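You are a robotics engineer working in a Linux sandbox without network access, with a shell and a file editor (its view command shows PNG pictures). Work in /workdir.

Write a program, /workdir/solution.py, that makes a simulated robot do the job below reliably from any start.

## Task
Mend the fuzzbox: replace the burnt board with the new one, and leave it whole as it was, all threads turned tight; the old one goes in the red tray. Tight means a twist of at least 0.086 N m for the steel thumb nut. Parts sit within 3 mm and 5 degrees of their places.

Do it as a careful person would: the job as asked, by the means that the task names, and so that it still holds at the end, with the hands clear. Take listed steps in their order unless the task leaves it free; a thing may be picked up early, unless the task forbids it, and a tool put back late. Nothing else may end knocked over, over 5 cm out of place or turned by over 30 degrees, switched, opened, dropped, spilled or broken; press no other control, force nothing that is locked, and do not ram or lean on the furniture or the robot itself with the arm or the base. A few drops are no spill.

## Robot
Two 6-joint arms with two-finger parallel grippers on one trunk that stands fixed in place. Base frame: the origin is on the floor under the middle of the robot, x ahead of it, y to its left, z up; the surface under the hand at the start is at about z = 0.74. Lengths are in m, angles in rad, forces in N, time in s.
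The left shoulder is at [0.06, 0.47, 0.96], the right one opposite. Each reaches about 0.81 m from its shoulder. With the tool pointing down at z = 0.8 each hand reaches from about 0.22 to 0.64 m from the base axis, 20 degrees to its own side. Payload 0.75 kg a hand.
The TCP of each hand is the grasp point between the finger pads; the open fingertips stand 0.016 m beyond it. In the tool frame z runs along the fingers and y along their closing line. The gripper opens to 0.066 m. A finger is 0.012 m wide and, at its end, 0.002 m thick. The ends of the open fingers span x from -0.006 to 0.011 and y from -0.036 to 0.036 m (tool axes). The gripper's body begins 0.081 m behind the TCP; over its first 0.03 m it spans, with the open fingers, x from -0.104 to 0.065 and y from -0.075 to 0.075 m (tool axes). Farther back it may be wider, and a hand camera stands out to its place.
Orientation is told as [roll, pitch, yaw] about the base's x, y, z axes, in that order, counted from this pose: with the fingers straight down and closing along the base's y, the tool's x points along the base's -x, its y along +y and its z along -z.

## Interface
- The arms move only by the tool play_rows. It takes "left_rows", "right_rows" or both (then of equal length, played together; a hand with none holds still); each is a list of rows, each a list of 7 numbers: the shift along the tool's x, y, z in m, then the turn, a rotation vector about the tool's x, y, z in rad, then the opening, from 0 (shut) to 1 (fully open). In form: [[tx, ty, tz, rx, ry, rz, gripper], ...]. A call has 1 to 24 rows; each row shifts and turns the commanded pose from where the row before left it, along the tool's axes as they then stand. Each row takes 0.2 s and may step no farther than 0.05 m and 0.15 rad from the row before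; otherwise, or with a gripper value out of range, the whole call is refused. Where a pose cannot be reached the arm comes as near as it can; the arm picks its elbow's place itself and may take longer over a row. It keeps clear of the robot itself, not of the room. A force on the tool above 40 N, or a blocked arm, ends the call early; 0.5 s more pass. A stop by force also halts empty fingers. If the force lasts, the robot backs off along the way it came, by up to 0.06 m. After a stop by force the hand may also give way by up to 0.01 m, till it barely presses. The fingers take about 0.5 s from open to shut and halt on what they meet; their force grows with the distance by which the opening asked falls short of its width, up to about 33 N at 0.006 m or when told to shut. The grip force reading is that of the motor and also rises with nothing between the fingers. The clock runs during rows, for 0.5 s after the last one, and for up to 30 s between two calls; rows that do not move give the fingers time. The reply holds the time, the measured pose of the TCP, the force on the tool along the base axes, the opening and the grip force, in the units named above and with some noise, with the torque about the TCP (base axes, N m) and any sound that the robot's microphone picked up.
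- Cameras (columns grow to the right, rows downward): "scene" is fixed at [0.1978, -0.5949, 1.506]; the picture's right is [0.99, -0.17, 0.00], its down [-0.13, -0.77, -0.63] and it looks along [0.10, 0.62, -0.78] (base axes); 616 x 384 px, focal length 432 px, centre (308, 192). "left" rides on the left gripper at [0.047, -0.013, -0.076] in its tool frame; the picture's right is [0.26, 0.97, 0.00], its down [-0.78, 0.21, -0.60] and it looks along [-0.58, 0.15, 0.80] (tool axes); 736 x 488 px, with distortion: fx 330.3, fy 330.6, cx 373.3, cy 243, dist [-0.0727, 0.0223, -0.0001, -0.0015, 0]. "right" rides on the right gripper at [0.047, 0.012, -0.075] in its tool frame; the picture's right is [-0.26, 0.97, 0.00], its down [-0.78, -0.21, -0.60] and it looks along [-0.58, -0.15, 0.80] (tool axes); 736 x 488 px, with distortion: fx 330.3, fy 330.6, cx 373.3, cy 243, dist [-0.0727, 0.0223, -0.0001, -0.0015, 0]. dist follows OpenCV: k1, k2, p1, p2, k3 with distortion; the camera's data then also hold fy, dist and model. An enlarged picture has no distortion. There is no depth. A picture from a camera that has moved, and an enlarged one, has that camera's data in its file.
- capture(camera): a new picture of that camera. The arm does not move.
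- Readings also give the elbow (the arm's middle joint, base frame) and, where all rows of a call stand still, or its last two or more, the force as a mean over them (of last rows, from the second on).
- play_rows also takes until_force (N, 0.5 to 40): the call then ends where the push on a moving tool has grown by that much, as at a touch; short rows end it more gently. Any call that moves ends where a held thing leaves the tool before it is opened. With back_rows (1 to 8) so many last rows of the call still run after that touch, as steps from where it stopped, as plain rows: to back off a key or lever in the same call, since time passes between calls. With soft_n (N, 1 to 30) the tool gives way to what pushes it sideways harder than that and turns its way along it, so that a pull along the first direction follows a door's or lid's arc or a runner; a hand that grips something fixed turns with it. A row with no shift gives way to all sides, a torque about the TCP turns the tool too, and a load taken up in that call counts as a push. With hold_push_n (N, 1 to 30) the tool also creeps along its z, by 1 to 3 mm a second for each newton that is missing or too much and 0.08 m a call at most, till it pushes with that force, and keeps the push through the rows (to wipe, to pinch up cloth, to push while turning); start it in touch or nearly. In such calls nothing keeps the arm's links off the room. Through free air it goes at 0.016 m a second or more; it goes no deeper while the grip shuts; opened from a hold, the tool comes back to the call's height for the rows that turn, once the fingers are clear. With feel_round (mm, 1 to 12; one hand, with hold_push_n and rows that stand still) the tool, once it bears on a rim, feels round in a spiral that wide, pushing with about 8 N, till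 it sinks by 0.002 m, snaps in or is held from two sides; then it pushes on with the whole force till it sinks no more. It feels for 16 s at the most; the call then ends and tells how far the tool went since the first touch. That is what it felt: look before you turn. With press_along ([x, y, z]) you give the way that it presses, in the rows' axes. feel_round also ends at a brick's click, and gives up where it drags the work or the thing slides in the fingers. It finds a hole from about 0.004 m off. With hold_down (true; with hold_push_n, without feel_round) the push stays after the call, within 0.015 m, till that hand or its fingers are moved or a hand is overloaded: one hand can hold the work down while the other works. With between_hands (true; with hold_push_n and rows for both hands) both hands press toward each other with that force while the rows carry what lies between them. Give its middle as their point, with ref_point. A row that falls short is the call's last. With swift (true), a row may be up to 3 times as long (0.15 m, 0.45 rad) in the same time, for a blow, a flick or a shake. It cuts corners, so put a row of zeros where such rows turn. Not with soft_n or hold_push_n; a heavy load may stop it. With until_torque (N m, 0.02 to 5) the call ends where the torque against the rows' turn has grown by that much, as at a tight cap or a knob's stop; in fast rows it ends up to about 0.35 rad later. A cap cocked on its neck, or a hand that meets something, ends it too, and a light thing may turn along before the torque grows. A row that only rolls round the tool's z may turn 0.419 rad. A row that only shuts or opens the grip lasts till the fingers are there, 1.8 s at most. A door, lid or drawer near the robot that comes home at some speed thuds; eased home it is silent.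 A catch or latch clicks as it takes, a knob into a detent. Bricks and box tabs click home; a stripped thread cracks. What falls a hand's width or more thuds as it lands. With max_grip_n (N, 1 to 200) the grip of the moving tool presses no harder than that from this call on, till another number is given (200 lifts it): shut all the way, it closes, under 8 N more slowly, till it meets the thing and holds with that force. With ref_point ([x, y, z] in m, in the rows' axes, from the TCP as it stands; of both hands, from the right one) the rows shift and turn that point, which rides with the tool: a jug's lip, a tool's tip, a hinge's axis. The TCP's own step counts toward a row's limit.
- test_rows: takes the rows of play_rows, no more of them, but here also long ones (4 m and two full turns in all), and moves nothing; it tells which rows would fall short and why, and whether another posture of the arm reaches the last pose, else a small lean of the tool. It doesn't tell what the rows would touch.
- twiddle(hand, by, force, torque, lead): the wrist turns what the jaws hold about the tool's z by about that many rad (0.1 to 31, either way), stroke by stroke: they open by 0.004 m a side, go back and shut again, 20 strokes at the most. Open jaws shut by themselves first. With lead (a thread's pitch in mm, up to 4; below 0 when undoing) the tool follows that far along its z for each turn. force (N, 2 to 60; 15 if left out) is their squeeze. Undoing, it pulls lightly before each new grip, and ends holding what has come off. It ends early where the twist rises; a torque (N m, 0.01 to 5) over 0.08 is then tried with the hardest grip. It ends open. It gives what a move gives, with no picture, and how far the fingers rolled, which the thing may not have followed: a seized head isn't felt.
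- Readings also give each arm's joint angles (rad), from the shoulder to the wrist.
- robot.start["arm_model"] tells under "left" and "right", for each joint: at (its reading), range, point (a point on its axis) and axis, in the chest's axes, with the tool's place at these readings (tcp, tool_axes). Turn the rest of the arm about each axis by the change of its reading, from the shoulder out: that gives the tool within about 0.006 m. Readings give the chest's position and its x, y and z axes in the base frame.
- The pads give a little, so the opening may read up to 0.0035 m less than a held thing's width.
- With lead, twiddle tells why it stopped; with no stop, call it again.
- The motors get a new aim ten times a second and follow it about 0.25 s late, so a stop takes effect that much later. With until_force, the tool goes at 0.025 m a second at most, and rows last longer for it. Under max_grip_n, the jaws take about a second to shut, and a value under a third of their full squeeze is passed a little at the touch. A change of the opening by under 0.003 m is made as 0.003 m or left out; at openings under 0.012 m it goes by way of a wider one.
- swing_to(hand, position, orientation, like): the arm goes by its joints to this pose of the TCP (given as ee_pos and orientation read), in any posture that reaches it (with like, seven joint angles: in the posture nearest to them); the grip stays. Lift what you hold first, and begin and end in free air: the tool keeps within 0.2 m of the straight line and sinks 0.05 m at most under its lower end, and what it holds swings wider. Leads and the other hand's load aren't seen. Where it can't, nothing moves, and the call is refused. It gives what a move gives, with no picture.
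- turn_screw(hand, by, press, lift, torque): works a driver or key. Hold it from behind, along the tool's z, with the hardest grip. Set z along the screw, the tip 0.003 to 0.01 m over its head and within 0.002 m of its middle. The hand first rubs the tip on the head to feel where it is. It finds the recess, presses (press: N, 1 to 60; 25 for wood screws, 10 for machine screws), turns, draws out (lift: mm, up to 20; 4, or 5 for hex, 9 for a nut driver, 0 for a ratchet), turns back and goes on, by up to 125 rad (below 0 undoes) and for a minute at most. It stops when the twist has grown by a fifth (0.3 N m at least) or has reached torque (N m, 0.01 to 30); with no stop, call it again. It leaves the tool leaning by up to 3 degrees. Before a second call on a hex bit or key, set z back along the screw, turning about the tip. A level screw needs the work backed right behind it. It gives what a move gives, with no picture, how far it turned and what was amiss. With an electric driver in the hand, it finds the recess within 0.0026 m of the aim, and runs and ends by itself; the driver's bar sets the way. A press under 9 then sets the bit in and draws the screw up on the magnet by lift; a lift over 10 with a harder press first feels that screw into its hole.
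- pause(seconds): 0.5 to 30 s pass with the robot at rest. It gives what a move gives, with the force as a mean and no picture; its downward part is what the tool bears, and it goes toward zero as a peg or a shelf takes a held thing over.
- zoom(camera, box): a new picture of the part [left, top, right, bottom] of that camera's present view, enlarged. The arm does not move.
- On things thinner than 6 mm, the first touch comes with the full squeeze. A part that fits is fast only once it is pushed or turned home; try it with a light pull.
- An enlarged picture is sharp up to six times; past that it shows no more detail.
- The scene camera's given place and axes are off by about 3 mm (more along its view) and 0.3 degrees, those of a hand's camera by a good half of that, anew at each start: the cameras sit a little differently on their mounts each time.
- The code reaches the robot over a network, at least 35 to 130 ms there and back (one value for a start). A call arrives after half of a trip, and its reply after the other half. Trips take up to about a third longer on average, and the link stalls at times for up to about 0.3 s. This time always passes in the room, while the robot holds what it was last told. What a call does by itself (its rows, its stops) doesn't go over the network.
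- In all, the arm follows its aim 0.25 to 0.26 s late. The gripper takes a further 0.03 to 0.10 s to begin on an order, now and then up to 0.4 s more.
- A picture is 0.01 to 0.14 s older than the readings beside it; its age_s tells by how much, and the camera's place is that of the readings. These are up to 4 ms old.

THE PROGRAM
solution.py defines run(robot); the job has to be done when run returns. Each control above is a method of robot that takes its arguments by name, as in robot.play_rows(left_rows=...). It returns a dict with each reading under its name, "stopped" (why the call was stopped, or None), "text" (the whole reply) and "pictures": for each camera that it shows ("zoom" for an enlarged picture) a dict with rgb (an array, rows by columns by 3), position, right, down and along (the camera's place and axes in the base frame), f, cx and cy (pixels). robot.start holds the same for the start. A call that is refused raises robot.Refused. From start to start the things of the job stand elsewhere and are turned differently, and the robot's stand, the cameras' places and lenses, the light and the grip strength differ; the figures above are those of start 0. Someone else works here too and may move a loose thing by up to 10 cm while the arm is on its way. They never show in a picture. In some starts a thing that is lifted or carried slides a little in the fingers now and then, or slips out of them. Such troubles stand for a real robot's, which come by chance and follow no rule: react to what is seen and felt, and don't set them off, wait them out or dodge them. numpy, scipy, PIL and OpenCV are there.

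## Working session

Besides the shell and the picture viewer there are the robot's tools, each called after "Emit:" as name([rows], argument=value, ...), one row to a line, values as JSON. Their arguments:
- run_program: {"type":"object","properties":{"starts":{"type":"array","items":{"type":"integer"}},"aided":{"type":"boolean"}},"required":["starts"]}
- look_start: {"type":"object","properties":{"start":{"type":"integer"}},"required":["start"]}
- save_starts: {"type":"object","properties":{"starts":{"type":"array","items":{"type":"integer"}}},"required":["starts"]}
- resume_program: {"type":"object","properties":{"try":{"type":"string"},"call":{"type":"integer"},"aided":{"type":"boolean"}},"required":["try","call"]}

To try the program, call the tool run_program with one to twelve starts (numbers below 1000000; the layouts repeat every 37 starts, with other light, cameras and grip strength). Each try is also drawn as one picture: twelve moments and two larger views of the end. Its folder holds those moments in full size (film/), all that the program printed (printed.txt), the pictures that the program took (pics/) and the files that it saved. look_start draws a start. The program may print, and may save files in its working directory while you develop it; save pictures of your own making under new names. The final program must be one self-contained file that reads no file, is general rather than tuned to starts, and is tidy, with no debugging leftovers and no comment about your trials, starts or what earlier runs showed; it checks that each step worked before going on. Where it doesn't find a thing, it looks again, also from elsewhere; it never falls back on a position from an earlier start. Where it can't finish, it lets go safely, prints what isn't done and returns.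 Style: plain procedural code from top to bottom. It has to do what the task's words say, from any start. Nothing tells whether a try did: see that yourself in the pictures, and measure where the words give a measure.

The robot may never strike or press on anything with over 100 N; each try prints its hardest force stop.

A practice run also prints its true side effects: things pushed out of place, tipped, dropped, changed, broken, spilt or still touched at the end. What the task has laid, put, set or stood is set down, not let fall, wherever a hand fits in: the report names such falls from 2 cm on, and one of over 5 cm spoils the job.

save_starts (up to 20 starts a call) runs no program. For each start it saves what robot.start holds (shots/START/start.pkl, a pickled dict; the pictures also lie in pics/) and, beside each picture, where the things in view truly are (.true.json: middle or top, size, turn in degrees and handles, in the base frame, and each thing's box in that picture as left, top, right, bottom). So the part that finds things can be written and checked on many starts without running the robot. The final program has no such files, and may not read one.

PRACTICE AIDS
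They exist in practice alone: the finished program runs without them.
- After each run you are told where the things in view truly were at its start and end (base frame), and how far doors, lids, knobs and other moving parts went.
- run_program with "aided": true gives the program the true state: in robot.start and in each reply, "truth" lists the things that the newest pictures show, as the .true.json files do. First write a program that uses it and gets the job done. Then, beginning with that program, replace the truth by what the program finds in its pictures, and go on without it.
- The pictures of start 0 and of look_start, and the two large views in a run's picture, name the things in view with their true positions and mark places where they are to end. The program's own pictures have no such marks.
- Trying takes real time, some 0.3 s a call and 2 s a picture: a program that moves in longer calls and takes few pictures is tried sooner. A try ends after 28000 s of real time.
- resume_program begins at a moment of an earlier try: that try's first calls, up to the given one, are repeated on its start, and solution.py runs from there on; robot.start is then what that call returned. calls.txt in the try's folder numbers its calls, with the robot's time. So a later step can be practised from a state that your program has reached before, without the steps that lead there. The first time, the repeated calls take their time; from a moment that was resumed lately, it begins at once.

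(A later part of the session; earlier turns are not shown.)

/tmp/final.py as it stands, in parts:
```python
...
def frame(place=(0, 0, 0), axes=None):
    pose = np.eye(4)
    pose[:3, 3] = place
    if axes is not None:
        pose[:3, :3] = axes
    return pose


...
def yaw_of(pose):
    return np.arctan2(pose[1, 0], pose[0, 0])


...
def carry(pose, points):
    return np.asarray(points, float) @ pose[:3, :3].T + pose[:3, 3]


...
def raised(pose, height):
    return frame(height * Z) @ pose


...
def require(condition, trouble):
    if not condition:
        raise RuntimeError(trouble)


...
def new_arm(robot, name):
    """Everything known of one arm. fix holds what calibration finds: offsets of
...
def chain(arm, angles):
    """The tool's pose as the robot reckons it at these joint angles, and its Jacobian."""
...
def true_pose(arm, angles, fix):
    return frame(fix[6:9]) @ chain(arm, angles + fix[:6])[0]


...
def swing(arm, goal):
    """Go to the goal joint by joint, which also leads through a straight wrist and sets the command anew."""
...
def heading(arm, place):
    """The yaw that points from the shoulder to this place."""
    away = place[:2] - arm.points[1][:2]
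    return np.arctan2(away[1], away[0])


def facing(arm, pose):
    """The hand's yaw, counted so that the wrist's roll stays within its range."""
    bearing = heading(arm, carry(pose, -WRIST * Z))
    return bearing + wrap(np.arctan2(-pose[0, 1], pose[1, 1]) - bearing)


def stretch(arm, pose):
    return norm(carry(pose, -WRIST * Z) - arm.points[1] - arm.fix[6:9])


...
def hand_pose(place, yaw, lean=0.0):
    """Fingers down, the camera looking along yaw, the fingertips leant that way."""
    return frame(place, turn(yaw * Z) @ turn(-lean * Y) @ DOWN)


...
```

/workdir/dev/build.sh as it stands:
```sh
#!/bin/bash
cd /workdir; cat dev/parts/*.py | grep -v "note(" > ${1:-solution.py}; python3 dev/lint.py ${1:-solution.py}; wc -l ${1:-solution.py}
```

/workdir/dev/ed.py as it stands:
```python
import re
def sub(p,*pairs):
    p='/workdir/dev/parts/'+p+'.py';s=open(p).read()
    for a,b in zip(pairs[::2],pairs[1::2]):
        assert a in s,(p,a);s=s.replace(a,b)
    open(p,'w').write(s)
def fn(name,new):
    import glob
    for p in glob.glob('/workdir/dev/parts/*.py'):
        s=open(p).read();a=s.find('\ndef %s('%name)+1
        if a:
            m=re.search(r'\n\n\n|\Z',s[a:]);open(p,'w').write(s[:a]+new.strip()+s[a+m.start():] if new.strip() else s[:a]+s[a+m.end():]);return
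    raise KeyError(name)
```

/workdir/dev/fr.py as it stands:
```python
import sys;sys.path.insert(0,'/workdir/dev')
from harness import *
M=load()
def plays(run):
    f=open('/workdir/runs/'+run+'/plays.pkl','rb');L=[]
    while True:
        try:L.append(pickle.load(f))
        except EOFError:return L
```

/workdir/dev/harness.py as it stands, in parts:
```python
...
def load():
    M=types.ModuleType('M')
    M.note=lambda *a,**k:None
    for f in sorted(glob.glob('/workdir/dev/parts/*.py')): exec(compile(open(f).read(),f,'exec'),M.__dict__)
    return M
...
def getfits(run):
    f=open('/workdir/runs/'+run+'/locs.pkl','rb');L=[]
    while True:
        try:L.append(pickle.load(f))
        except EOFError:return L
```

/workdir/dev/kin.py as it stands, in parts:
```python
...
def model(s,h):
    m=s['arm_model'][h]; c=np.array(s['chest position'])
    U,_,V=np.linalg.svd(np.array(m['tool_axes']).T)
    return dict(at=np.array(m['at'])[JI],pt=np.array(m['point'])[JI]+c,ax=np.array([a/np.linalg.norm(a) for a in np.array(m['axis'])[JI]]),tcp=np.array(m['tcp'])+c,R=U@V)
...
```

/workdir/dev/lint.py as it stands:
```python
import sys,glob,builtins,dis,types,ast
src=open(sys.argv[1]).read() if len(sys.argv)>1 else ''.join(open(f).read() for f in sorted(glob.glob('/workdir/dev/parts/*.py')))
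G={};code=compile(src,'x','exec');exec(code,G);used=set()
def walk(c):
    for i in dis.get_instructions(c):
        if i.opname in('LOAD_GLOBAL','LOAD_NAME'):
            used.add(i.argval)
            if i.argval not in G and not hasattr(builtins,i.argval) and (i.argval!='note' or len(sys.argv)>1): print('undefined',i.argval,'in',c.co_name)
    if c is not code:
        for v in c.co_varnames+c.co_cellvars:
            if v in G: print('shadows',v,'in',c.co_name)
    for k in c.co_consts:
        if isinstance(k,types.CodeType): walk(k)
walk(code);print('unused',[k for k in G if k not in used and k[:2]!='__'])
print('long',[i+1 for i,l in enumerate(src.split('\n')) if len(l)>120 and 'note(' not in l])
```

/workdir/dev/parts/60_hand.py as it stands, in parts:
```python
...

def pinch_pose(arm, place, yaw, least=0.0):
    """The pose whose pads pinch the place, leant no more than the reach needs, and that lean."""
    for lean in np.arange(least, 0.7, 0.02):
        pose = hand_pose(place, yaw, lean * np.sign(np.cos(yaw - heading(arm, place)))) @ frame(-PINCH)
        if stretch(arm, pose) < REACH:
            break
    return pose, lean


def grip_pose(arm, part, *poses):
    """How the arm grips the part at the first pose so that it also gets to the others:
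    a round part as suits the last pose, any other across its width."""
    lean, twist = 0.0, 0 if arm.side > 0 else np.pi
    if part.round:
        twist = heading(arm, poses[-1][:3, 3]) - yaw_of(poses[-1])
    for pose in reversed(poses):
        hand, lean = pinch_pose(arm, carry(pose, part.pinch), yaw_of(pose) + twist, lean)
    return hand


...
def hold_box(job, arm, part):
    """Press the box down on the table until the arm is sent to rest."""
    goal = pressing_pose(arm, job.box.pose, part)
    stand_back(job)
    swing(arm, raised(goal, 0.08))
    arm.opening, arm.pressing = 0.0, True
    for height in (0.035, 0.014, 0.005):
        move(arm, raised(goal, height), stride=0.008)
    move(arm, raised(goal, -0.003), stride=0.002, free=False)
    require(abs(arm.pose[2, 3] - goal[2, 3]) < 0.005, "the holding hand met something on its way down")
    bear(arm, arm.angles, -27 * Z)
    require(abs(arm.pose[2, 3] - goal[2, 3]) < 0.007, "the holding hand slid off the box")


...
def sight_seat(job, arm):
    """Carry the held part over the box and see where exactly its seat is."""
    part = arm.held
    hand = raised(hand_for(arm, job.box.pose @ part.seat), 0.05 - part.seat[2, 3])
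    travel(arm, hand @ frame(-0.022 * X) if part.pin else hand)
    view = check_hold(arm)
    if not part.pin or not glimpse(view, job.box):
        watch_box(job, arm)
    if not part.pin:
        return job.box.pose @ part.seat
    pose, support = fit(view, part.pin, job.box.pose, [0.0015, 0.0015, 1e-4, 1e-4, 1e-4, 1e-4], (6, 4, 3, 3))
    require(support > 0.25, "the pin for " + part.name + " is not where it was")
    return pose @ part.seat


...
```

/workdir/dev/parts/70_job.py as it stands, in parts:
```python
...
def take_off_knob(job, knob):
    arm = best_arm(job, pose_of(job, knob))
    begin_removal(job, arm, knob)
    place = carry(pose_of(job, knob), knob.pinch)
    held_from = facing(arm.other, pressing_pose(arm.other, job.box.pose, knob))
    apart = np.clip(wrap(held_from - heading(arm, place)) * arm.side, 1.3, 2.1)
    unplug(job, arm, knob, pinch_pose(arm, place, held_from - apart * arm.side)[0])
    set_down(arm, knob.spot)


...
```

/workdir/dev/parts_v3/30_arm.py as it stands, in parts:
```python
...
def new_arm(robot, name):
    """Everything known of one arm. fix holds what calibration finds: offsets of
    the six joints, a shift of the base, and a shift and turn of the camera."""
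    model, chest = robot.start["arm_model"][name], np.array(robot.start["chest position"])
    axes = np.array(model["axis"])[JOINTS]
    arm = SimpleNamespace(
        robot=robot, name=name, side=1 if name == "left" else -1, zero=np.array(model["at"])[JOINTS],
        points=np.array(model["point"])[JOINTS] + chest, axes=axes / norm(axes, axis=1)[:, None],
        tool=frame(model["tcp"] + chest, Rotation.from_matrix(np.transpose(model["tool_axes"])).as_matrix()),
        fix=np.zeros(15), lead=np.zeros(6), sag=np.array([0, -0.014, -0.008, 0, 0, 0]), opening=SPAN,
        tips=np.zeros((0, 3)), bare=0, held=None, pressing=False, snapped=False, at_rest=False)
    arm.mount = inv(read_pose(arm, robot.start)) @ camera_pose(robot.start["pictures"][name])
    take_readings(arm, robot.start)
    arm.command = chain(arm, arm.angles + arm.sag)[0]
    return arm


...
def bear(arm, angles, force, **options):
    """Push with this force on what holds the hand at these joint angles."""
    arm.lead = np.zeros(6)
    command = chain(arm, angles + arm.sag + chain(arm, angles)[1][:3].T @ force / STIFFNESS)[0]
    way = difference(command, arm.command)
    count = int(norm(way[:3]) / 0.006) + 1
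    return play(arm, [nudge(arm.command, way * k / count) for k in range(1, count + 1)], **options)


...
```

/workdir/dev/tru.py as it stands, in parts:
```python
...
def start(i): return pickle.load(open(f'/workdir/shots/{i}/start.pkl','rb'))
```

```bash
cd /workdir/dev; grep -n "=====" ../runs/040_start76/log.txt | sed -n 9,12p; awk '/===== 9/,/===== 10/' ../runs/040_start76/log.txt | grep -v "look . pause" | grep -E "see|fit|aim|over seat|pushed|TROUBLE|truth|grasp" | cut -c1-150
```

```text
581:===== 8 put_in_tray the burnt board
605:===== 9 plug_in the new board
726:===== 10 put_on the cover
795:===== 11 put_on the left nut
  see 542 glimpse fuzzbox sup 0.87 at [402.6 -24.2 782.6] d [ 0.9  0.6 -0.9  0.  -0.   0. ]
  see 545 glimpse fuzzbox sup 0.80 at [402.5 -24.1 783.1] d [-0.   0.1  0.5  0.  -0.  -0.2]
  see 548 glimpse new board sup 0.88 at [364.4 285.9 742.7] d [ 1.1  0.5 -0.3  0.1  0.1 -0.4]
  see 551 glimpse new board sup 0.92 at [365.1 284.6 743.1] d [ 0.6 -1.2  0.4  0.   0.1 -0. ]
556 813s grasp l [369.2 287.6 772. ] F [-2  1  3] Tz 0.0 w 14.8/33
  fit 560 check_hold sup 0.77 d [-0.3 -0.2  0.4 -0.  -0.2 -0. ]
  see 563 glimpse fuzzbox sup 0.61 at [400.  -25.7 783.8] d [-2.5 -1.6  0.7  0.1 -0.   0.7]
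  see 563 glimpse fuzzbox sup 0.68 at [398.3 -26.2 785. ] d [-4.2 -2.1  1.8  0.1 -0.   0.9]
   truth new board [0.384, -0.018, 0.773] -104.0 7
aim the new board [  -0.9    1.9   13.3 -120.   -74.4  -23.5] [0. 0. 0.]
   truth new board [0.384, -0.021, 0.765] -103.0 7
   over seat 5.8 [  -1.1   -0.1    6.  -126.1  -82.6  -22.2]
   pushed 5.8 [  -1.4    0.3    5.9 -129.5  -85.6  -23.2]
  fit 573 check_hold sup 0.84 d [ 1.4  0.3 -1.7 -0.1  1.5 -0.4]
  see 576 glimpse fuzzbox sup 0.70 at [398.6 -25.5 785. ] d [-3.9 -1.3  1.9  0.2 -0.1  1.3]
  see 576 glimpse fuzzbox sup 0.71 at [398.5 -25.7 785.2] d [-4.  -1.6  2.   0.2 -0.1  1.1]
aim the new board [  -2.1    2.4   10.9 -102.5  -61.3  -16.1] [-0.7  0.6  0. ]
   over seat 7.7 [  -0.6   -0.4    7.9 -111.8  -71.3  -20.4]
   pushed 7.7 [  -0.7   -0.4    7.9 -111.7  -71.3  -24.2]
  fit 586 check_hold sup 0.90 d [ 0.4 -0.1 -0.1  0.   1.  -0.1]
  see 589 glimpse fuzzbox sup 0.68 at [398.1 -25.3 784.9] d [-4.4 -1.1  1.8  0.2 -0.1  1.4]
  see 589 glimpse fuzzbox sup 0.71 at [397.9 -25.7 785.1] d [-4.6 -1.5  2.   0.2 -0.1  1. ]
aim the new board [  -0.7    1.1   12.8 -101.3  -60.1  -16.3] [ 0.1 -1.3  0. ]
   over seat 7.2 [  -1.7    1.4    7.4 -103.8  -67.8  -19.6]
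   pushed 7.2 [  -2.     1.8    7.3 -102.4  -71.8  -22.2]
  fit 599 check_hold sup 0.88 d [ 0.2 -0.   0.1  0.   1.   0.1]
  see 602 glimpse fuzzbox sup 0.67 at [398.3 -25.3 784.9] d [-4.2 -1.2  1.8  0.2 -0.1  1.4]
  see 602 glimpse fuzzbox sup 0.70 at [398.1 -25.7 785.2] d [-4.4 -1.6  2.   0.2 -0.1  1.2]
aim the new board [ -1.2   2.5  10.3 -77.  -50.1 -13.4] [0.9 1.2 0. ]
   over seat 8.3 [   1.2   -2.1    8.5 -102.5  -63.2  -14.2]
   pushed 8.2 [   1.2   -2.1    8.4 -101.8  -65.8  -14.6]
  fit 612 check_hold sup 0.88 d [ 0.1 -0.2  0.2  0.   0.8  0.3]
  see 615 glimpse fuzzbox sup 0.69 at [398.7 -25.8 784.7] d [-3.9 -1.7  1.5  0.2 -0.1  1.4]
  see 615 glimpse fuzzbox sup 0.73 at [398.9 -26.3 784.6] d [-3.7 -2.1  1.5  0.1 -0.1  0.9]
aim the new board [ -1.6   2.9  12.3 -71.7 -42.8  -8.3] [-1.8 -0.3  0. ]
   over seat 3.9 [  0.1  -0.1   4.1 -81.1 -51.2  -8.2]
   pushed 2.0 [ -0.3   0.9   2.2 -81.5 -52.7  -8.2]
   truth new board [0.383, -0.021, 0.759] -103.0 1
```

```bash
cd /workdir/dev; cp -r parts parts_v4; PYTHONPATH=. python3 - <<'E'
from ed import *
fn('pinch_pose','''
def pinch_pose(arm, *grips):
    """The pose for the first of these grips, each a place and a yaw, leant no more than the reach to all needs."""
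    choices = [[hand_pose(place, yaw, lean) @ frame(-PINCH) for place, yaw in grips]
               for lean in sorted(np.arange(-35, 36) * 0.02, key=abs)]
    return min(choices, key=lambda hands: max(REACH, *(stretch(arm, hand) for hand in hands)))[0]
''')
fn('grip_pose','''
def grip_pose(arm, part, *poses):
    """How the arm grips the part at the first pose so that it also gets to the others:
    a round part as suits the last pose, any other across its width."""
    twist = 0 if arm.side > 0 else np.pi
    if part.round:
        twist = heading(arm, poses[-1][:3, 3]) - yaw_of(poses[-1])
    return pinch_pose(arm, *[(carry(pose, part.pinch), yaw_of(pose) + twist) for pose in poses])
''')
sub('70_job','pinch_pose(arm, place, held_from - apart * arm.side)[0])','pinch_pose(arm, (place, held_from - apart * arm.side)))')
sub('30_arm','''    command = chain(arm, angles + arm.sag + chain(arm, angles)[1][:3].T @ force / STIFFNESS)[0]
''','''    angles = angles + arm.sag + chain(arm, angles)[1][:3].T @ force / STIFFNESS
    command = chain(arm, np.minimum(angles, arm.ends))[0]
''','''        fix=np.zeros(15), lead''','''        ends=np.array(model["range"])[JOINTS, 1] - 0.01,
        fix=np.zeros(15), lead''')
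sub('60_hand','''    require(support > 0.25, "the pin for " + part.name + " is not where it was")
    return pose @ part.seat''','''    return (pose if support > 0.25 else job.box.pose) @ part.seat''',
'''    swing(arm, raised(goal, 0.08))
    arm.opening, arm.pressing = 0.0, True
    for height in (0.035, 0.014, 0.005):''','''    swing(arm, frame([0.01, 0.05 * arm.side, 0.09]) @ goal)
    arm.opening, arm.pressing = 0.0, True
    for height in (0.07, 0.035, 0.014, 0.005):''')
E
./build.sh; grep -n "pinch_pose" parts/*.py
```

```text
unused ['run']
long []
1316 solution.py
parts/60_hand.py:3:def pinch_pose(arm, *grips):
parts/60_hand.py:16:    return pinch_pose(arm, *[(carry(pose, part.pinch), yaw_of(pose) + twist) for pose in poses])
parts/70_job.py:78:    unplug(job, arm, knob, pinch_pose(arm, (place, held_from - apart * arm.side)))
```

Emit:
run_program(starts=[100,101,102,103,104,105,106,107,108,109,110,111])

```text
start 100: the program ran to its end; ended at 1516 s after 972 calls; force stops 0; side effects: none; picture: runs/041_start100/film.png
truly, at the start (base frame, m): fuzzbox case middle [0.479, 0.079, 0.769], turned -107.0 degrees; fuzzbox cover middle [0.479, 0.079, 0.793], turned -107.0 degrees; new board middle [0.501, 0.405, 0.756], turned -123.0 degrees; steel thumb nut middle [0.482, 0.137, 0.789], turned -107.0 degrees; steel thumb nut middle [0.449, 0.028, 0.789], turned -107.0 degrees; cream pedal knob middle [0.522, 0.091, 0.793], turned -107.0 degrees; cream pedal knob middle [0.508, 0.045, 0.793], turned -107.0 degrees; red tray top [0.5, -0.194, 0.744], turned -68.0 degrees; blue spares tray middle [0.501, 0.405, 0.746], turned -123.0 degrees; red tray middle [0.5, -0.194, 0.752], turned -68.0 degrees
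truly, at the end (base frame, m): fuzzbox case middle [0.475, 0.08, 0.769], turned -107.0 degrees; fuzzbox cover middle [0.475, 0.08, 0.793], turned -107.0 degrees; steel thumb nut middle [0.478, 0.139, 0.789], turned 76.0 degrees; steel thumb nut middle [0.445, 0.03, 0.789], turned 30.0 degrees; cream pedal knob middle [0.518, 0.092, 0.793], turned -107.0 degrees; cream pedal knob middle [0.504, 0.046, 0.793], turned -122.0 degrees; burnt board middle [0.5, -0.194, 0.756], turned -158.0 degrees; blue spares tray middle [0.501, 0.405, 0.746], turned -123.0 degrees; red tray middle [0.5, -0.194, 0.752], turned -68.0 degrees
The fuzzbox is mended.

start 101: the program ran to its end; ended at 1482 s after 952 calls; force stops 0; side effects: none; picture: runs/041_start101/film.png
truly, at the start (base frame, m): fuzzbox case middle [0.4, -0.058, 0.769], turned -108.0 degrees; fuzzbox cover middle [0.4, -0.058, 0.793], turned -108.0 degrees; new board middle [0.399, 0.27, 0.756], turned -53.0 degrees; steel thumb nut middle [0.404, 0.001, 0.789], turned -108.0 degrees; steel thumb nut middle [0.369, -0.108, 0.789], turned -108.0 degrees; cream pedal knob middle [0.443, -0.047, 0.793], turned -108.0 degrees; cream pedal knob middle [0.428, -0.092, 0.793], turned -108.0 degrees; red tray top [0.43, -0.31, 0.744], turned -76.0 degrees; blue spares tray middle [0.399, 0.27, 0.746], turned -53.0 degrees; red tray middle [0.43, -0.31, 0.752], turned -76.0 degrees; fuzzbox leaflet middle [0.667, -0.003, 0.873], turned -88.0 degrees
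truly, at the end (base frame, m): fuzzbox case middle [0.396, -0.057, 0.769], turned -107.0 degrees; fuzzbox cover middle [0.396, -0.058, 0.793], turned -107.0 degrees; steel thumb nut middle [0.398, 0.001, 0.789], turned 62.0 degrees; steel thumb nut middle [0.366, -0.108, 0.789], turned 63.0 degrees; cream pedal knob middle [0.439, -0.045, 0.793], turned -114.0 degrees; cream pedal knob middle [0.425, -0.091, 0.793], turned -109.0 degrees; burnt board middle [0.431, -0.312, 0.756], turned -166.0 degrees; red tray top [0.43, -0.31, 0.744], turned -76.0 degrees; red tray middle [0.43, -0.31, 0.752], turned -76.0 degrees; blue spares tray middle [0.399, 0.27, 0.746], turned -53.0 degrees; red plug middle [0.671, 0.436, 0.751], turned 0.0 degrees; yellow plug middle [0.671, -0.466, 0.751], turned 0.0 degrees; yellow patch lead middle [0.691, -0.36, 0.748]; red patch lead middle [0.692, 0.33, 0.748]
Trouble: the cover is no longer where it was
The fuzzbox is mended.

start 102: the program ran to its end; ended at 1497 s after 987 calls; force stops 0; side effects: none; picture: runs/041_start102/film.png
truly, at the start (base frame, m): fuzzbox case middle [0.445, 0.016, 0.769], turned -87.0 degrees; fuzzbox cover middle [0.445, 0.016, 0.793], turned -87.0 degrees; new board middle [0.479, 0.284, 0.756], turned -83.0 degrees; steel thumb nut middle [0.428, 0.073, 0.789], turned -87.0 degrees; steel thumb nut middle [0.434, -0.041, 0.789], turned -87.0 degrees; cream pedal knob middle [0.482, 0.042, 0.793], turned -87.0 degrees; cream pedal knob middle [0.484, -0.006, 0.793], turned -87.0 degrees; red tray top [0.462, -0.274, 0.744], turned -79.0 degrees; blue spares tray middle [0.479, 0.284, 0.746], turned -83.0 degrees; red tray middle [0.462, -0.274, 0.752], turned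 -79.0 degrees; fuzzbox leaflet middle [0.719, 0.025, 0.873], turned -94.0 degrees
truly, at the end (base frame, m): fuzzbox case middle [0.442, 0.017, 0.769], turned -86.0 degrees; fuzzbox cover middle [0.442, 0.017, 0.793], turned -86.0 degrees; steel thumb nut middle [0.424, 0.073, 0.789], turned 103.0 degrees; steel thumb nut middle [0.432, -0.041, 0.789], turned 91.0 degrees; cream pedal knob middle [0.478, 0.044, 0.793], turned -109.0 degrees; cream pedal knob middle [0.482, -0.004, 0.793], turned -88.0 degrees; burnt board middle [0.466, -0.273, 0.756], turned -169.0 degrees; blue spares tray middle [0.48, 0.284, 0.746], turned -83.0 degrees; red tray middle [0.462, -0.274, 0.752], turned -79.0 degrees
Trouble: the left nut is no longer where it was
The fuzzbox is mended.

start 103: the program ran to its end; ended at 1457 s after 962 calls; force stops 0; side effects: none; picture: runs/041_start103/film.png
truly, at the start (base frame, m): fuzzbox case middle [0.366, 0.045, 0.769], turned -90.0 degrees; fuzzbox cover middle [0.366, 0.045, 0.793], turned -90.0 degrees; new board middle [0.387, 0.283, 0.756], turned -67.0 degrees; steel thumb nut middle [0.352, 0.102, 0.789], turned -90.0 degrees; steel thumb nut middle [0.353, -0.012, 0.789], turned -90.0 degrees; cream pedal knob middle [0.404, 0.069, 0.793], turned -90.0 degrees; cream pedal knob middle [0.405, 0.021, 0.793], turned -90.0 degrees; red tray top [0.395, -0.265, 0.744], turned -125.0 degrees; blue spares tray middle [0.387, 0.283, 0.746], turned -67.0 degrees; red tray middle [0.395, -0.265, 0.752], turned -125.0 degrees; fuzzbox leaflet middle [0.614, 0.041, 0.873], turned -95.0 degrees; red patch lead middle [0.642, 0.38, 0.748]
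truly, at the end (base frame, m): fuzzbox case middle [0.362, 0.05, 0.769], turned -91.0 degrees; fuzzbox cover middle [0.363, 0.049, 0.793], turned -91.0 degrees; steel thumb nut middle [0.349, 0.107, 0.789], turned 83.0 degrees; steel thumb nut middle [0.346, -0.007, 0.789], turned 77.0 degrees; cream pedal knob middle [0.401, 0.073, 0.793], turned -120.0 degrees; cream pedal knob middle [0.399, 0.025, 0.793], turned -92.0 degrees; burnt board middle [0.399, -0.266, 0.756], turned -126.0 degrees; blue spares tray middle [0.387, 0.283, 0.746], turned -67.0 degrees; red tray middle [0.395, -0.265, 0.752], turned -125.0 degrees; yellow plug middle [0.621, -0.416, 0.751], turned 0.0 degrees; red plug middle [0.621, 0.486, 0.751], turned 0.0 degrees; yellow patch lead middle [0.641, -0.31, 0.748]; red patch lead middle [0.642, 0.38, 0.748]; yellow plug middle [0.661, -0.416, 0.751], turned 0.0 degrees; red plug middle [0.661, 0.486, 0.751], turned 0.0 degrees; black cable mat middle [0.68, -0.335, 0.742], turned -90.0 degrees
The fuzzbox is mended.

start 104: the program ran to its end; ended at 1358 s after 898 calls; force stops 0; side effects: none; picture: runs/041_start104/film.png
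truly, at the start (base frame, m): fuzzbox case middle [0.398, -0.03, 0.769], turned -105.0 degrees; fuzzbox cover middle [0.398, -0.03, 0.793], turned -105.0 degrees; new board middle [0.36, 0.207, 0.756], turned -123.0 degrees; steel thumb nut middle [0.399, 0.029, 0.789], turned -105.0 degrees; steel thumb nut middle [0.37, -0.081, 0.789], turned -105.0 degrees; cream pedal knob middle [0.441, -0.016, 0.793], turned -105.0 degrees; cream pedal knob middle [0.429, -0.063, 0.793], turned -105.0 degrees; red tray top [0.406, -0.286, 0.744], turned -110.0 degrees; blue spares tray middle [0.36, 0.207, 0.746], turned -123.0 degrees; red tray middle [0.406, -0.286, 0.752], turned -110.0 degrees; fuzzbox leaflet middle [0.651, -0.029, 0.873], turned -92.0 degrees
truly, at the end (base frame, m): fuzzbox case middle [0.393, -0.031, 0.769], turned -101.0 degrees; fuzzbox cover middle [0.393, -0.032, 0.793], turned -101.0 degrees; steel thumb nut middle [0.39, 0.028, 0.789], turned 82.0 degrees; steel thumb nut middle [0.368, -0.084, 0.789], turned 32.0 degrees; cream pedal knob middle [0.435, -0.015, 0.793], turned -107.0 degrees; cream pedal knob middle [0.425, -0.062, 0.793], turned -108.0 degrees; burnt board middle [0.406, -0.287, 0.756], turned -110.0 degrees; red tray top [0.406, -0.286, 0.744], turned -110.0 degrees; red tray middle [0.406, -0.286, 0.752], turned -110.0 degrees; blue spares tray middle [0.36, 0.207, 0.746], turned -123.0 degrees; yellow plug middle [0.671, -0.466, 0.751], turned 0.0 degrees
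The fuzzbox is mended.

start 105: the program ran to its end; ended at 1628 s after 1043 calls; force stops 0; side effects: none; picture: runs/041_start105/film.png
truly, at the start (base frame, m): fuzzbox case middle [0.402, 0.06, 0.769], turned -109.0 degrees; fuzzbox cover middle [0.402, 0.06, 0.793], turned -109.0 degrees; new board middle [0.373, 0.382, 0.756], turned -72.0 degrees; steel thumb nut middle [0.407, 0.118, 0.789], turned -109.0 degrees; steel thumb nut middle [0.37, 0.01, 0.789], turned -109.0 degrees; cream pedal knob middle [0.445, 0.07, 0.793], turned -109.0 degrees; cream pedal knob middle [0.43, 0.025, 0.793], turned -109.0 degrees; red tray top [0.338, -0.173, 0.744], turned -56.0 degrees; red tray middle [0.338, -0.173, 0.752], turned -56.0 degrees; blue spares tray middle [0.373, 0.382, 0.746], turned -72.0 degrees; fuzzbox leaflet middle [0.639, 0.083, 0.873], turned -87.0 degrees
truly, at the end (base frame, m): fuzzbox case middle [0.396, 0.06, 0.769], turned -109.0 degrees; fuzzbox cover middle [0.397, 0.059, 0.793], turned -109.0 degrees; steel thumb nut middle [0.401, 0.118, 0.789], turned 80.0 degrees; steel thumb nut middle [0.365, 0.011, 0.789], turned 34.0 degrees; cream pedal knob middle [0.44, 0.07, 0.793], turned -110.0 degrees; cream pedal knob middle [0.424, 0.025, 0.793], turned -123.0 degrees; burnt board middle [0.338, -0.173, 0.756], turned -146.0 degrees; red tray top [0.338, -0.173, 0.744], turned -56.0 degrees; blue spares tray middle [0.373, 0.382, 0.746], turned -72.0 degrees; red tray middle [0.338, -0.173, 0.752], turned -56.0 degrees; yellow plug middle [0.671, -0.366, 0.751], turned 0.0 degrees
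Trouble: the left nut is no longer where it was
The fuzzbox is mended.

start 106: the program ran to its end; ended at 1530 s after 1027 calls; force stops 0; side effects: none; picture: runs/041_start106/film.png
truly, at the start (base frame, m): fuzzbox case middle [0.323, 0.05, 0.769], turned -52.0 degrees; fuzzbox cover middle [0.323, 0.05, 0.793], turned -52.0 degrees; new board middle [0.372, 0.397, 0.756], turned -85.0 degrees; steel thumb nut middle [0.277, 0.086, 0.789], turned -52.0 degrees; steel thumb nut middle [0.348, -0.003, 0.789], turned -52.0 degrees; cream pedal knob middle [0.338, 0.092, 0.793], turned -52.0 degrees; cream pedal knob middle [0.368, 0.055, 0.793], turned -52.0 degrees; red tray top [0.315, -0.175, 0.744], turned -91.0 degrees; red tray middle [0.315, -0.175, 0.752], turned -91.0 degrees; fuzzbox leaflet middle [0.591, 0.08, 0.873], turned -91.0 degrees; blue spares tray middle [0.372, 0.397, 0.746], turned -85.0 degrees
truly, at the end (base frame, m): fuzzbox case middle [0.32, 0.052, 0.769], turned -53.0 degrees; fuzzbox cover middle [0.321, 0.053, 0.793], turned -53.0 degrees; steel thumb nut middle [0.275, 0.09, 0.789], turned 135.0 degrees; steel thumb nut middle [0.343, -0.002, 0.789], turned 127.0 degrees; cream pedal knob middle [0.337, 0.094, 0.793], turned -74.0 degrees; cream pedal knob middle [0.365, 0.056, 0.793], turned -52.0 degrees; burnt board middle [0.318, -0.156, 0.756], turned -91.0 degrees; red tray top [0.316, -0.175, 0.744], turned -91.0 degrees; blue spares tray middle [0.372, 0.397, 0.746], turned -85.0 degrees; red tray middle [0.316, -0.175, 0.752], turned -91.0 degrees; yellow plug middle [0.621, -0.366, 0.751], turned 0.0 degrees; red patch lead middle [0.642, 0.43, 0.748]; yellow plug middle [0.661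, -0.366, 0.751], turned 0.0 degrees; fuzzbox leaflet middle [0.591, 0.08, 0.873], turned -91.0 degrees; yellow patch lead middle [0.641, -0.26, 0.748]; grey cable mat middle [0.68, 0.455, 0.742], turned -90.0 degrees
The fuzzbox is mended.

start 107: the program ran to its end; ended at 1486 s after 962 calls; force stops 0; side effects: none; picture: runs/041_start107/film.png
truly, at the start (base frame, m): fuzzbox case middle [0.439, 0.109, 0.769], turned -104.0 degrees; fuzzbox cover middle [0.439, 0.109, 0.793], turned -104.0 degrees; new board middle [0.328, 0.388, 0.756], turned -113.0 degrees; steel thumb nut middle [0.44, 0.168, 0.789], turned -104.0 degrees; steel thumb nut middle [0.412, 0.057, 0.789], turned -104.0 degrees; cream pedal knob middle [0.482, 0.123, 0.793], turned -104.0 degrees; cream pedal knob middle [0.47, 0.077, 0.793], turned -104.0 degrees; red tray top [0.331, -0.177, 0.744], turned -54.0 degrees; red tray middle [0.331, -0.177, 0.752], turned -54.0 degrees; blue spares tray middle [0.328, 0.388, 0.746], turned -113.0 degrees; fuzzbox leaflet middle [0.644, 0.131, 0.873], turned -90.0 degrees; yellow patch lead middle [0.691, -0.21, 0.748]
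truly, at the end (base frame, m): fuzzbox case middle [0.435, 0.11, 0.769], turned -105.0 degrees; fuzzbox cover middle [0.434, 0.11, 0.793], turned -105.0 degrees; steel thumb nut middle [0.436, 0.169, 0.789], turned 92.0 degrees; steel thumb nut middle [0.407, 0.059, 0.789], turned 36.0 degrees; cream pedal knob middle [0.478, 0.124, 0.793], turned -104.0 degrees; cream pedal knob middle [0.466, 0.077, 0.793], turned -119.0 degrees; burnt board middle [0.334, -0.177, 0.756], turned -145.0 degrees; red tray top [0.331, -0.177, 0.744], turned -54.0 degrees; blue spares tray middle [0.328, 0.388, 0.746], turned -113.0 degrees; red tray middle [0.331, -0.177, 0.752], turned -54.0 degrees; fuzzbox leaflet middle [0.644, 0.131, 0.873], turned -90.0 degrees; yellow plug middle [0.671, -0.316, 0.751], turned 0.0 degrees
The fuzzbox is mended.

start 108: the program crashed; ended at 1503 s after 987 calls; force stops 0; side effects: fuzz cover is still touched; picture: runs/041_start108/film.png
truly, at the start (base frame, m): fuzzbox case middle [0.466, 0.138, 0.769], turned -83.0 degrees; fuzzbox cover middle [0.466, 0.138, 0.793], turned -83.0 degrees; new board middle [0.499, 0.4, 0.756], turned -120.0 degrees; steel thumb nut middle [0.444, 0.193, 0.789], turned -83.0 degrees; steel thumb nut middle [0.459, 0.08, 0.789], turned -83.0 degrees; cream pedal knob middle [0.5, 0.167, 0.793], turned -83.0 degrees; cream pedal knob middle [0.506, 0.119, 0.793], turned -83.0 degrees; red tray top [0.422, -0.173, 0.744], turned -71.0 degrees; red tray middle [0.422, -0.173, 0.752], turned -71.0 degrees; blue spares tray middle [0.499, 0.4, 0.746], turned -120.0 degrees; fuzzbox leaflet middle [0.706, 0.12, 0.873], turned -88.0 degrees
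truly, at the end (base frame, m): fuzzbox case middle [0.41, 0.096, 0.783], turned -99.0 degrees; fuzzbox cover middle [0.412, 0.095, 0.807], turned -98.0 degrees; steel thumb nut middle [0.406, 0.154, 0.804], turned 95.0 degrees; steel thumb nut middle [0.389, 0.041, 0.804], turned 93.0 degrees; cream pedal knob middle [0.453, 0.113, 0.805], turned -100.0 degrees; cream pedal knob middle [0.445, 0.066, 0.805], turned -99.0 degrees; burnt board middle [0.423, -0.174, 0.756], turned -161.0 degrees; red tray top [0.422, -0.173, 0.744], turned -71.0 degrees; red tray middle [0.422, -0.173, 0.752], turned -71.0 degrees; fuzzbox leaflet middle [0.706, 0.12, 0.873], turned -88.0 degrees; blue spares tray middle [0.499, 0.401, 0.746], turned -120.0 degrees
Trouble: the left hand was stopped: stopped in row 10 (left hand): the held thing left the tool; the commanded pose is now the measured one
Traceback (most recent call last):
  File "solution.py", line 1305, in run
    if carry_out(job, step, thing):
       ~~~~~~~~~^^^^^^^^^^^^^^^^^^
  File "solution.py", line 1280, in carry_out
    if not any(attempt(job, recover) for _ in range(3)):
           ~~~^^^^^^^^^^^^^^^^^^^^^^^^^^^^^^^^^^^^^^^^^
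  File "solution.py", line 1280, in <genexpr>
    if not any(attempt(job, recover) for _ in range(3)):
               ~~~~~~~^^^^^^^^^^^^^^
  File "solution.py", line 1268, in attempt
    action(job, *things)
    ~~~~~~^^^^^^^^^^^^^^
  File "solution.py", line 1253, in recover
    empty_hands(job)
    ~~~~~~~~~~~^^^^^
  File "solution.py", line 1223, in empty_hands
    if norm((part.spot - part.pose)[:2, 3]) < 0.01:
             ~~~~~~~~~~^~~~~~~~~~~
TypeError: unsupported operand type(s) for -: 'NoneType' and 'float'

start 109: the program ran to its end; ended at 1487 s after 962 calls; force stops 0; side effects: none; picture: runs/041_start109/film.png
truly, at the start (base frame, m): fuzzbox case middle [0.326, 0.034, 0.769], turned -82.0 degrees; fuzzbox cover middle [0.326, 0.034, 0.793], turned -82.0 degrees; new board middle [0.343, 0.34, 0.756], turned -63.0 degrees; steel thumb nut middle [0.304, 0.088, 0.789], turned -82.0 degrees; steel thumb nut middle [0.32, -0.024, 0.789], turned -82.0 degrees; cream pedal knob middle [0.36, 0.063, 0.793], turned -82.0 degrees; cream pedal knob middle [0.367, 0.016, 0.793], turned -82.0 degrees; red tray top [0.383, -0.304, 0.744], turned -75.0 degrees; blue spares tray middle [0.343, 0.34, 0.746], turned -63.0 degrees; fuzzbox leaflet middle [0.607, 0.043, 0.873], turned -97.0 degrees; red tray middle [0.383, -0.304, 0.752], turned -75.0 degrees
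truly, at the end (base frame, m): fuzzbox case middle [0.323, 0.037, 0.769], turned -83.0 degrees; fuzzbox cover middle [0.323, 0.037, 0.793], turned -83.0 degrees; steel thumb nut middle [0.302, 0.092, 0.789], turned 106.0 degrees; steel thumb nut middle [0.316, -0.021, 0.789], turned 56.0 degrees; cream pedal knob middle [0.358, 0.066, 0.793], turned -84.0 degrees; cream pedal knob middle [0.363, 0.018, 0.793], turned -84.0 degrees; burnt board middle [0.385, -0.31, 0.756], turned -166.0 degrees; red tray top [0.383, -0.304, 0.744], turned -75.0 degrees; blue spares tray middle [0.343, 0.34, 0.746], turned -63.0 degrees; red tray middle [0.383, -0.304, 0.752], turned -75.0 degrees; yellow plug middle [0.621, -0.416, 0.751], turned 0.0 degrees; red plug middle [0.621, 0.486, 0.751], turned 0.0 degrees; red patch lead middle [0.642, 0.38, 0.748]; yellow patch lead middle [0.641, -0.31, 0.748]; yellow plug middle [0.661, -0.416, 0.751], turned 0.0 degrees; red plug middle [0.661, 0.486, 0.751], turned 0.0 degrees
The fuzzbox is mended.

start 110: the program ran to its end; ended at 1530 s after 1019 calls; force stops 0; side effects: none; picture: runs/041_start110/film.png
truly, at the start (base frame, m): fuzzbox case middle [0.462, 0.112, 0.769], turned -102.0 degrees; fuzzbox cover middle [0.462, 0.112, 0.793], turned -102.0 degrees; new board middle [0.454, 0.445, 0.756], turned -105.0 degrees; steel thumb nut middle [0.46, 0.17, 0.789], turned -102.0 degrees; steel thumb nut middle [0.436, 0.059, 0.789], turned -102.0 degrees; cream pedal knob middle [0.504, 0.127, 0.793], turned -102.0 degrees; cream pedal knob middle [0.494, 0.08, 0.793], turned -102.0 degrees; red tray top [0.434, -0.161, 0.744], turned -111.0 degrees; red tray middle [0.434, -0.161, 0.752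], turned -111.0 degrees; blue spares tray middle [0.454, 0.445, 0.746], turned -105.0 degrees; fuzzbox leaflet middle [0.716, 0.145, 0.873], turned -96.0 degrees
truly, at the end (base frame, m): fuzzbox case middle [0.46, 0.113, 0.769], turned -103.0 degrees; fuzzbox cover middle [0.46, 0.113, 0.793], turned -103.0 degrees; steel thumb nut middle [0.459, 0.171, 0.789], turned 87.0 degrees; steel thumb nut middle [0.434, 0.06, 0.789], turned 63.0 degrees; cream pedal knob middle [0.503, 0.128, 0.793], turned -118.0 degrees; cream pedal knob middle [0.492, 0.081, 0.793], turned -105.0 degrees; burnt board middle [0.435, -0.162, 0.756], turned -111.0 degrees; red tray top [0.434, -0.161, 0.744], turned -111.0 degrees; blue spares tray middle [0.454, 0.445, 0.746], turned -105.0 degrees; red tray middle [0.434, -0.161, 0.752], turned -111.0 degrees
Trouble: the left knob does not snap in
The fuzzbox is mended.

start 111: the program ran to its end; ended at 1630 s after 1069 calls; force stops 0; side effects: none; picture: runs/041_start111/film.png
truly, at the start (base frame, m): fuzzbox case middle [0.316, 0.018, 0.769], turned -61.0 degrees; fuzzbox cover middle [0.316, 0.018, 0.793], turned -61.0 degrees; new board middle [0.265, 0.317, 0.756], turned -118.0 degrees; steel thumb nut middle [0.276, 0.061, 0.789], turned -61.0 degrees; steel thumb nut middle [0.331, -0.039, 0.789], turned -61.0 degrees; cream pedal knob middle [0.338, 0.057, 0.793], turned -61.0 degrees; cream pedal knob middle [0.361, 0.015, 0.793], turned -61.0 degrees; red tray top [0.332, -0.265, 0.744], turned -101.0 degrees; blue spares tray middle [0.265, 0.317, 0.746], turned -118.0 degrees; fuzzbox leaflet middle [0.611, 0.033, 0.873], turned -82.0 degrees; red tray middle [0.332, -0.265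, 0.752], turned -101.0 degrees
truly, at the end (base frame, m): fuzzbox case middle [0.311, 0.019, 0.769], turned -61.0 degrees; fuzzbox cover middle [0.311, 0.019, 0.793], turned -62.0 degrees; steel thumb nut middle [0.272, 0.062, 0.789], turned 107.0 degrees; steel thumb nut middle [0.326, -0.038, 0.789], turned 118.0 degrees; cream pedal knob middle [0.333, 0.058, 0.793], turned -62.0 degrees; cream pedal knob middle [0.356, 0.016, 0.793], turned -66.0 degrees; burnt board middle [0.338, -0.244, 0.756], turned -101.0 degrees; red tray top [0.333, -0.265, 0.744], turned -101.0 degrees; blue spares tray middle [0.265, 0.317, 0.746], turned -118.0 degrees; red tray middle [0.333, -0.265, 0.752], turned -101.0 degrees; yellow plug middle [0.621, -0.416, 0.751], turned 0.0 degrees; yellow patch lead middle [0.641, -0.31, 0.748]; yellow plug middle [0.661, -0.416, 0.751], turned 0.0 degrees
The fuzzbox is mended.
```

View /workdir/runs/041_start108/film.png

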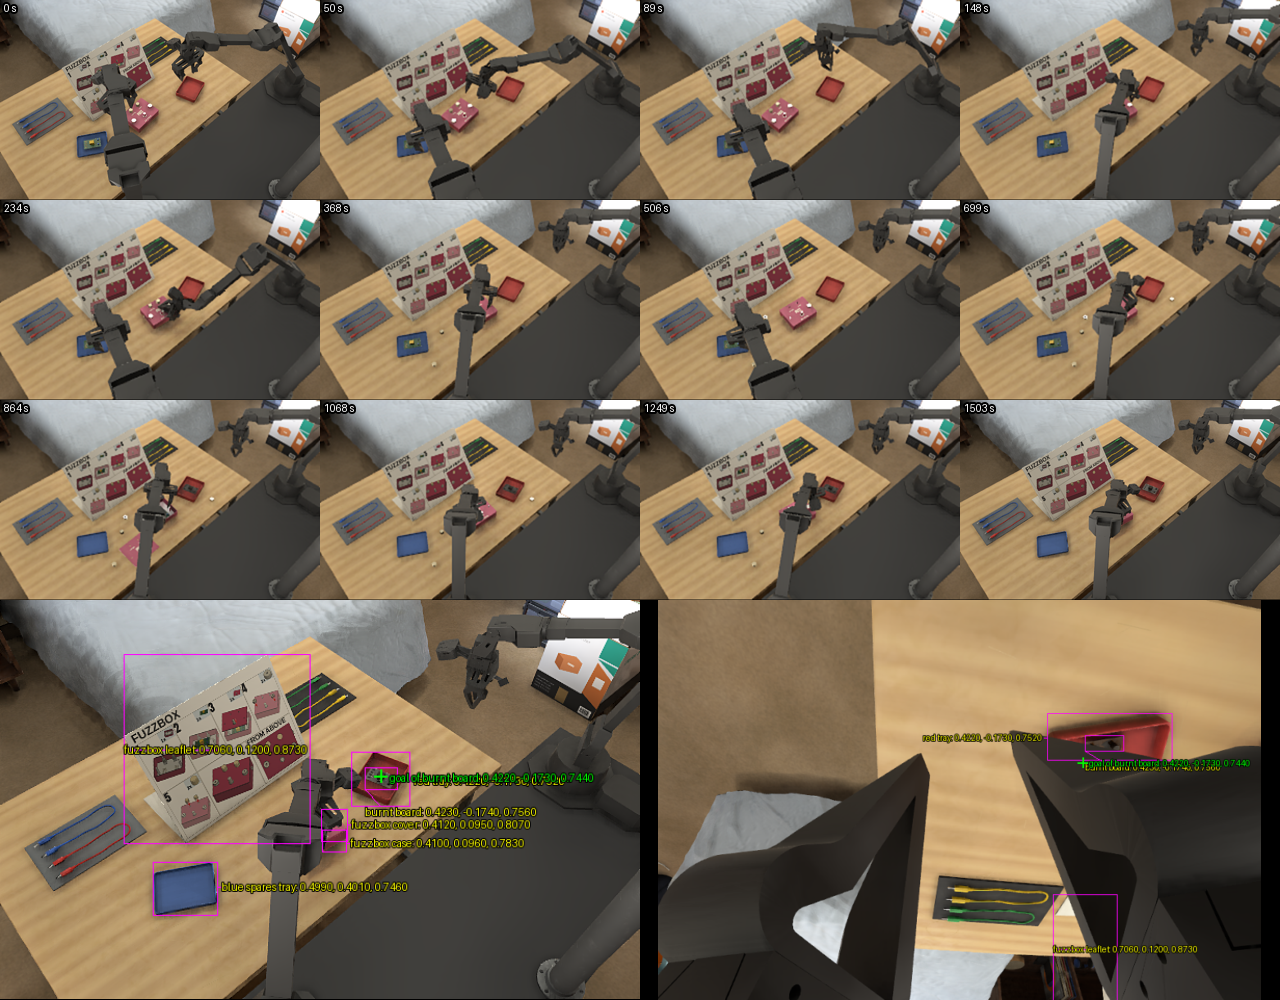

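```bash
cd /workdir/runs; tail -12 041_start108/calls.txt | cut -c1-260; ls 041_start110; grep -n "snap" 041_start110/calls.txt | cut -c1-200 | head
```

```text
976 1489.5 s pause
977 1489.6 s capture
978 1492.7 s play_rows
979 1493.8 s pause
980 1493.8 s capture
981 1495.0 s play_rows
982 1496.6 s play_rows
983 1497.8 s play_rows
984 1498.8 s play_rows
985 1499.8 s play_rows
986 1500.6 s play_rows
987 1502.8 s play_rows
calls.txt
film
film.png
pics
printed.txt
solution.py
```

```bash
cd /workdir/dev; diff -rq parts parts_v4; cat > /tmp/t.py <<'E'
import sys;sys.path.insert(0,'/workdir/dev')
from fr import *
import glob,os
rows=[]
for d in sorted(glob.glob('/workdir/runs/03[78]_*')+glob.glob('/workdir/runs/040_*')):
    run=os.path.basename(d)
    try: P=plays(run);L=getfits(run)
    except Exception as e: continue
    st=pickle.load(open(d+'/start.pkl','rb'))
    class R: start=st
    arms={h:M.new_arm(R,h) for h in('left','right')}
    for p in P:
        if p['who'][:3]==['grip','grasp','unplug'] and p['w']>0.0165:
            b=[l for l in L if l[2]=='the fuzzbox' and l[0] and l[0]<p['n']][-1][5]
            a=arms[p['hand']];T=M.true_pose(a,p['q1'],p['fix'])
            rows.append((np.degrees(M.facing(a,T)-M.yaw_of(b))%30,p['w']*1e3,p['hand'][0]))
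for h in 'lr': print(h,' '.join('%.0f:%.1f'%r[:2] for r in sorted(rows) if r[2]==h))
E
python3 /tmp/t.py
```

```text
Files parts/30_arm.py and parts_v4/30_arm.py differ
Files parts/60_hand.py and parts_v4/60_hand.py differ
Files parts/70_job.py and parts_v4/70_job.py differ
l 13:18.4 14:18.3 15:18.4 15:18.5 15:18.3 16:18.3 16:18.2 16:18.3 16:18.3 16:18.5 16:18.5 16:18.4 18:18.5 18:18.4 18:18.4 19:18.3 19:18.5 19:18.3 19:18.3 19:18.2 20:18.4 20:18.4 20:18.2 20:18.5 20:18.3 20:18.4 20:18.5 21:18.3 21:18.3 22:18.2 23:18.2 24:18.2 27:17.8
r 0:17.6 0:17.6 0:17.7 0:17.6 0:17.6 2:17.4 2:17.6 2:17.6 4:17.5 23:18.3 24:18.2 24:18.1 25:18.2 25:18.1 27:17.9 27:18.1 27:18.1 28:18.0 28:17.8 28:17.5 28:17.9 28:17.8 29:17.8
```

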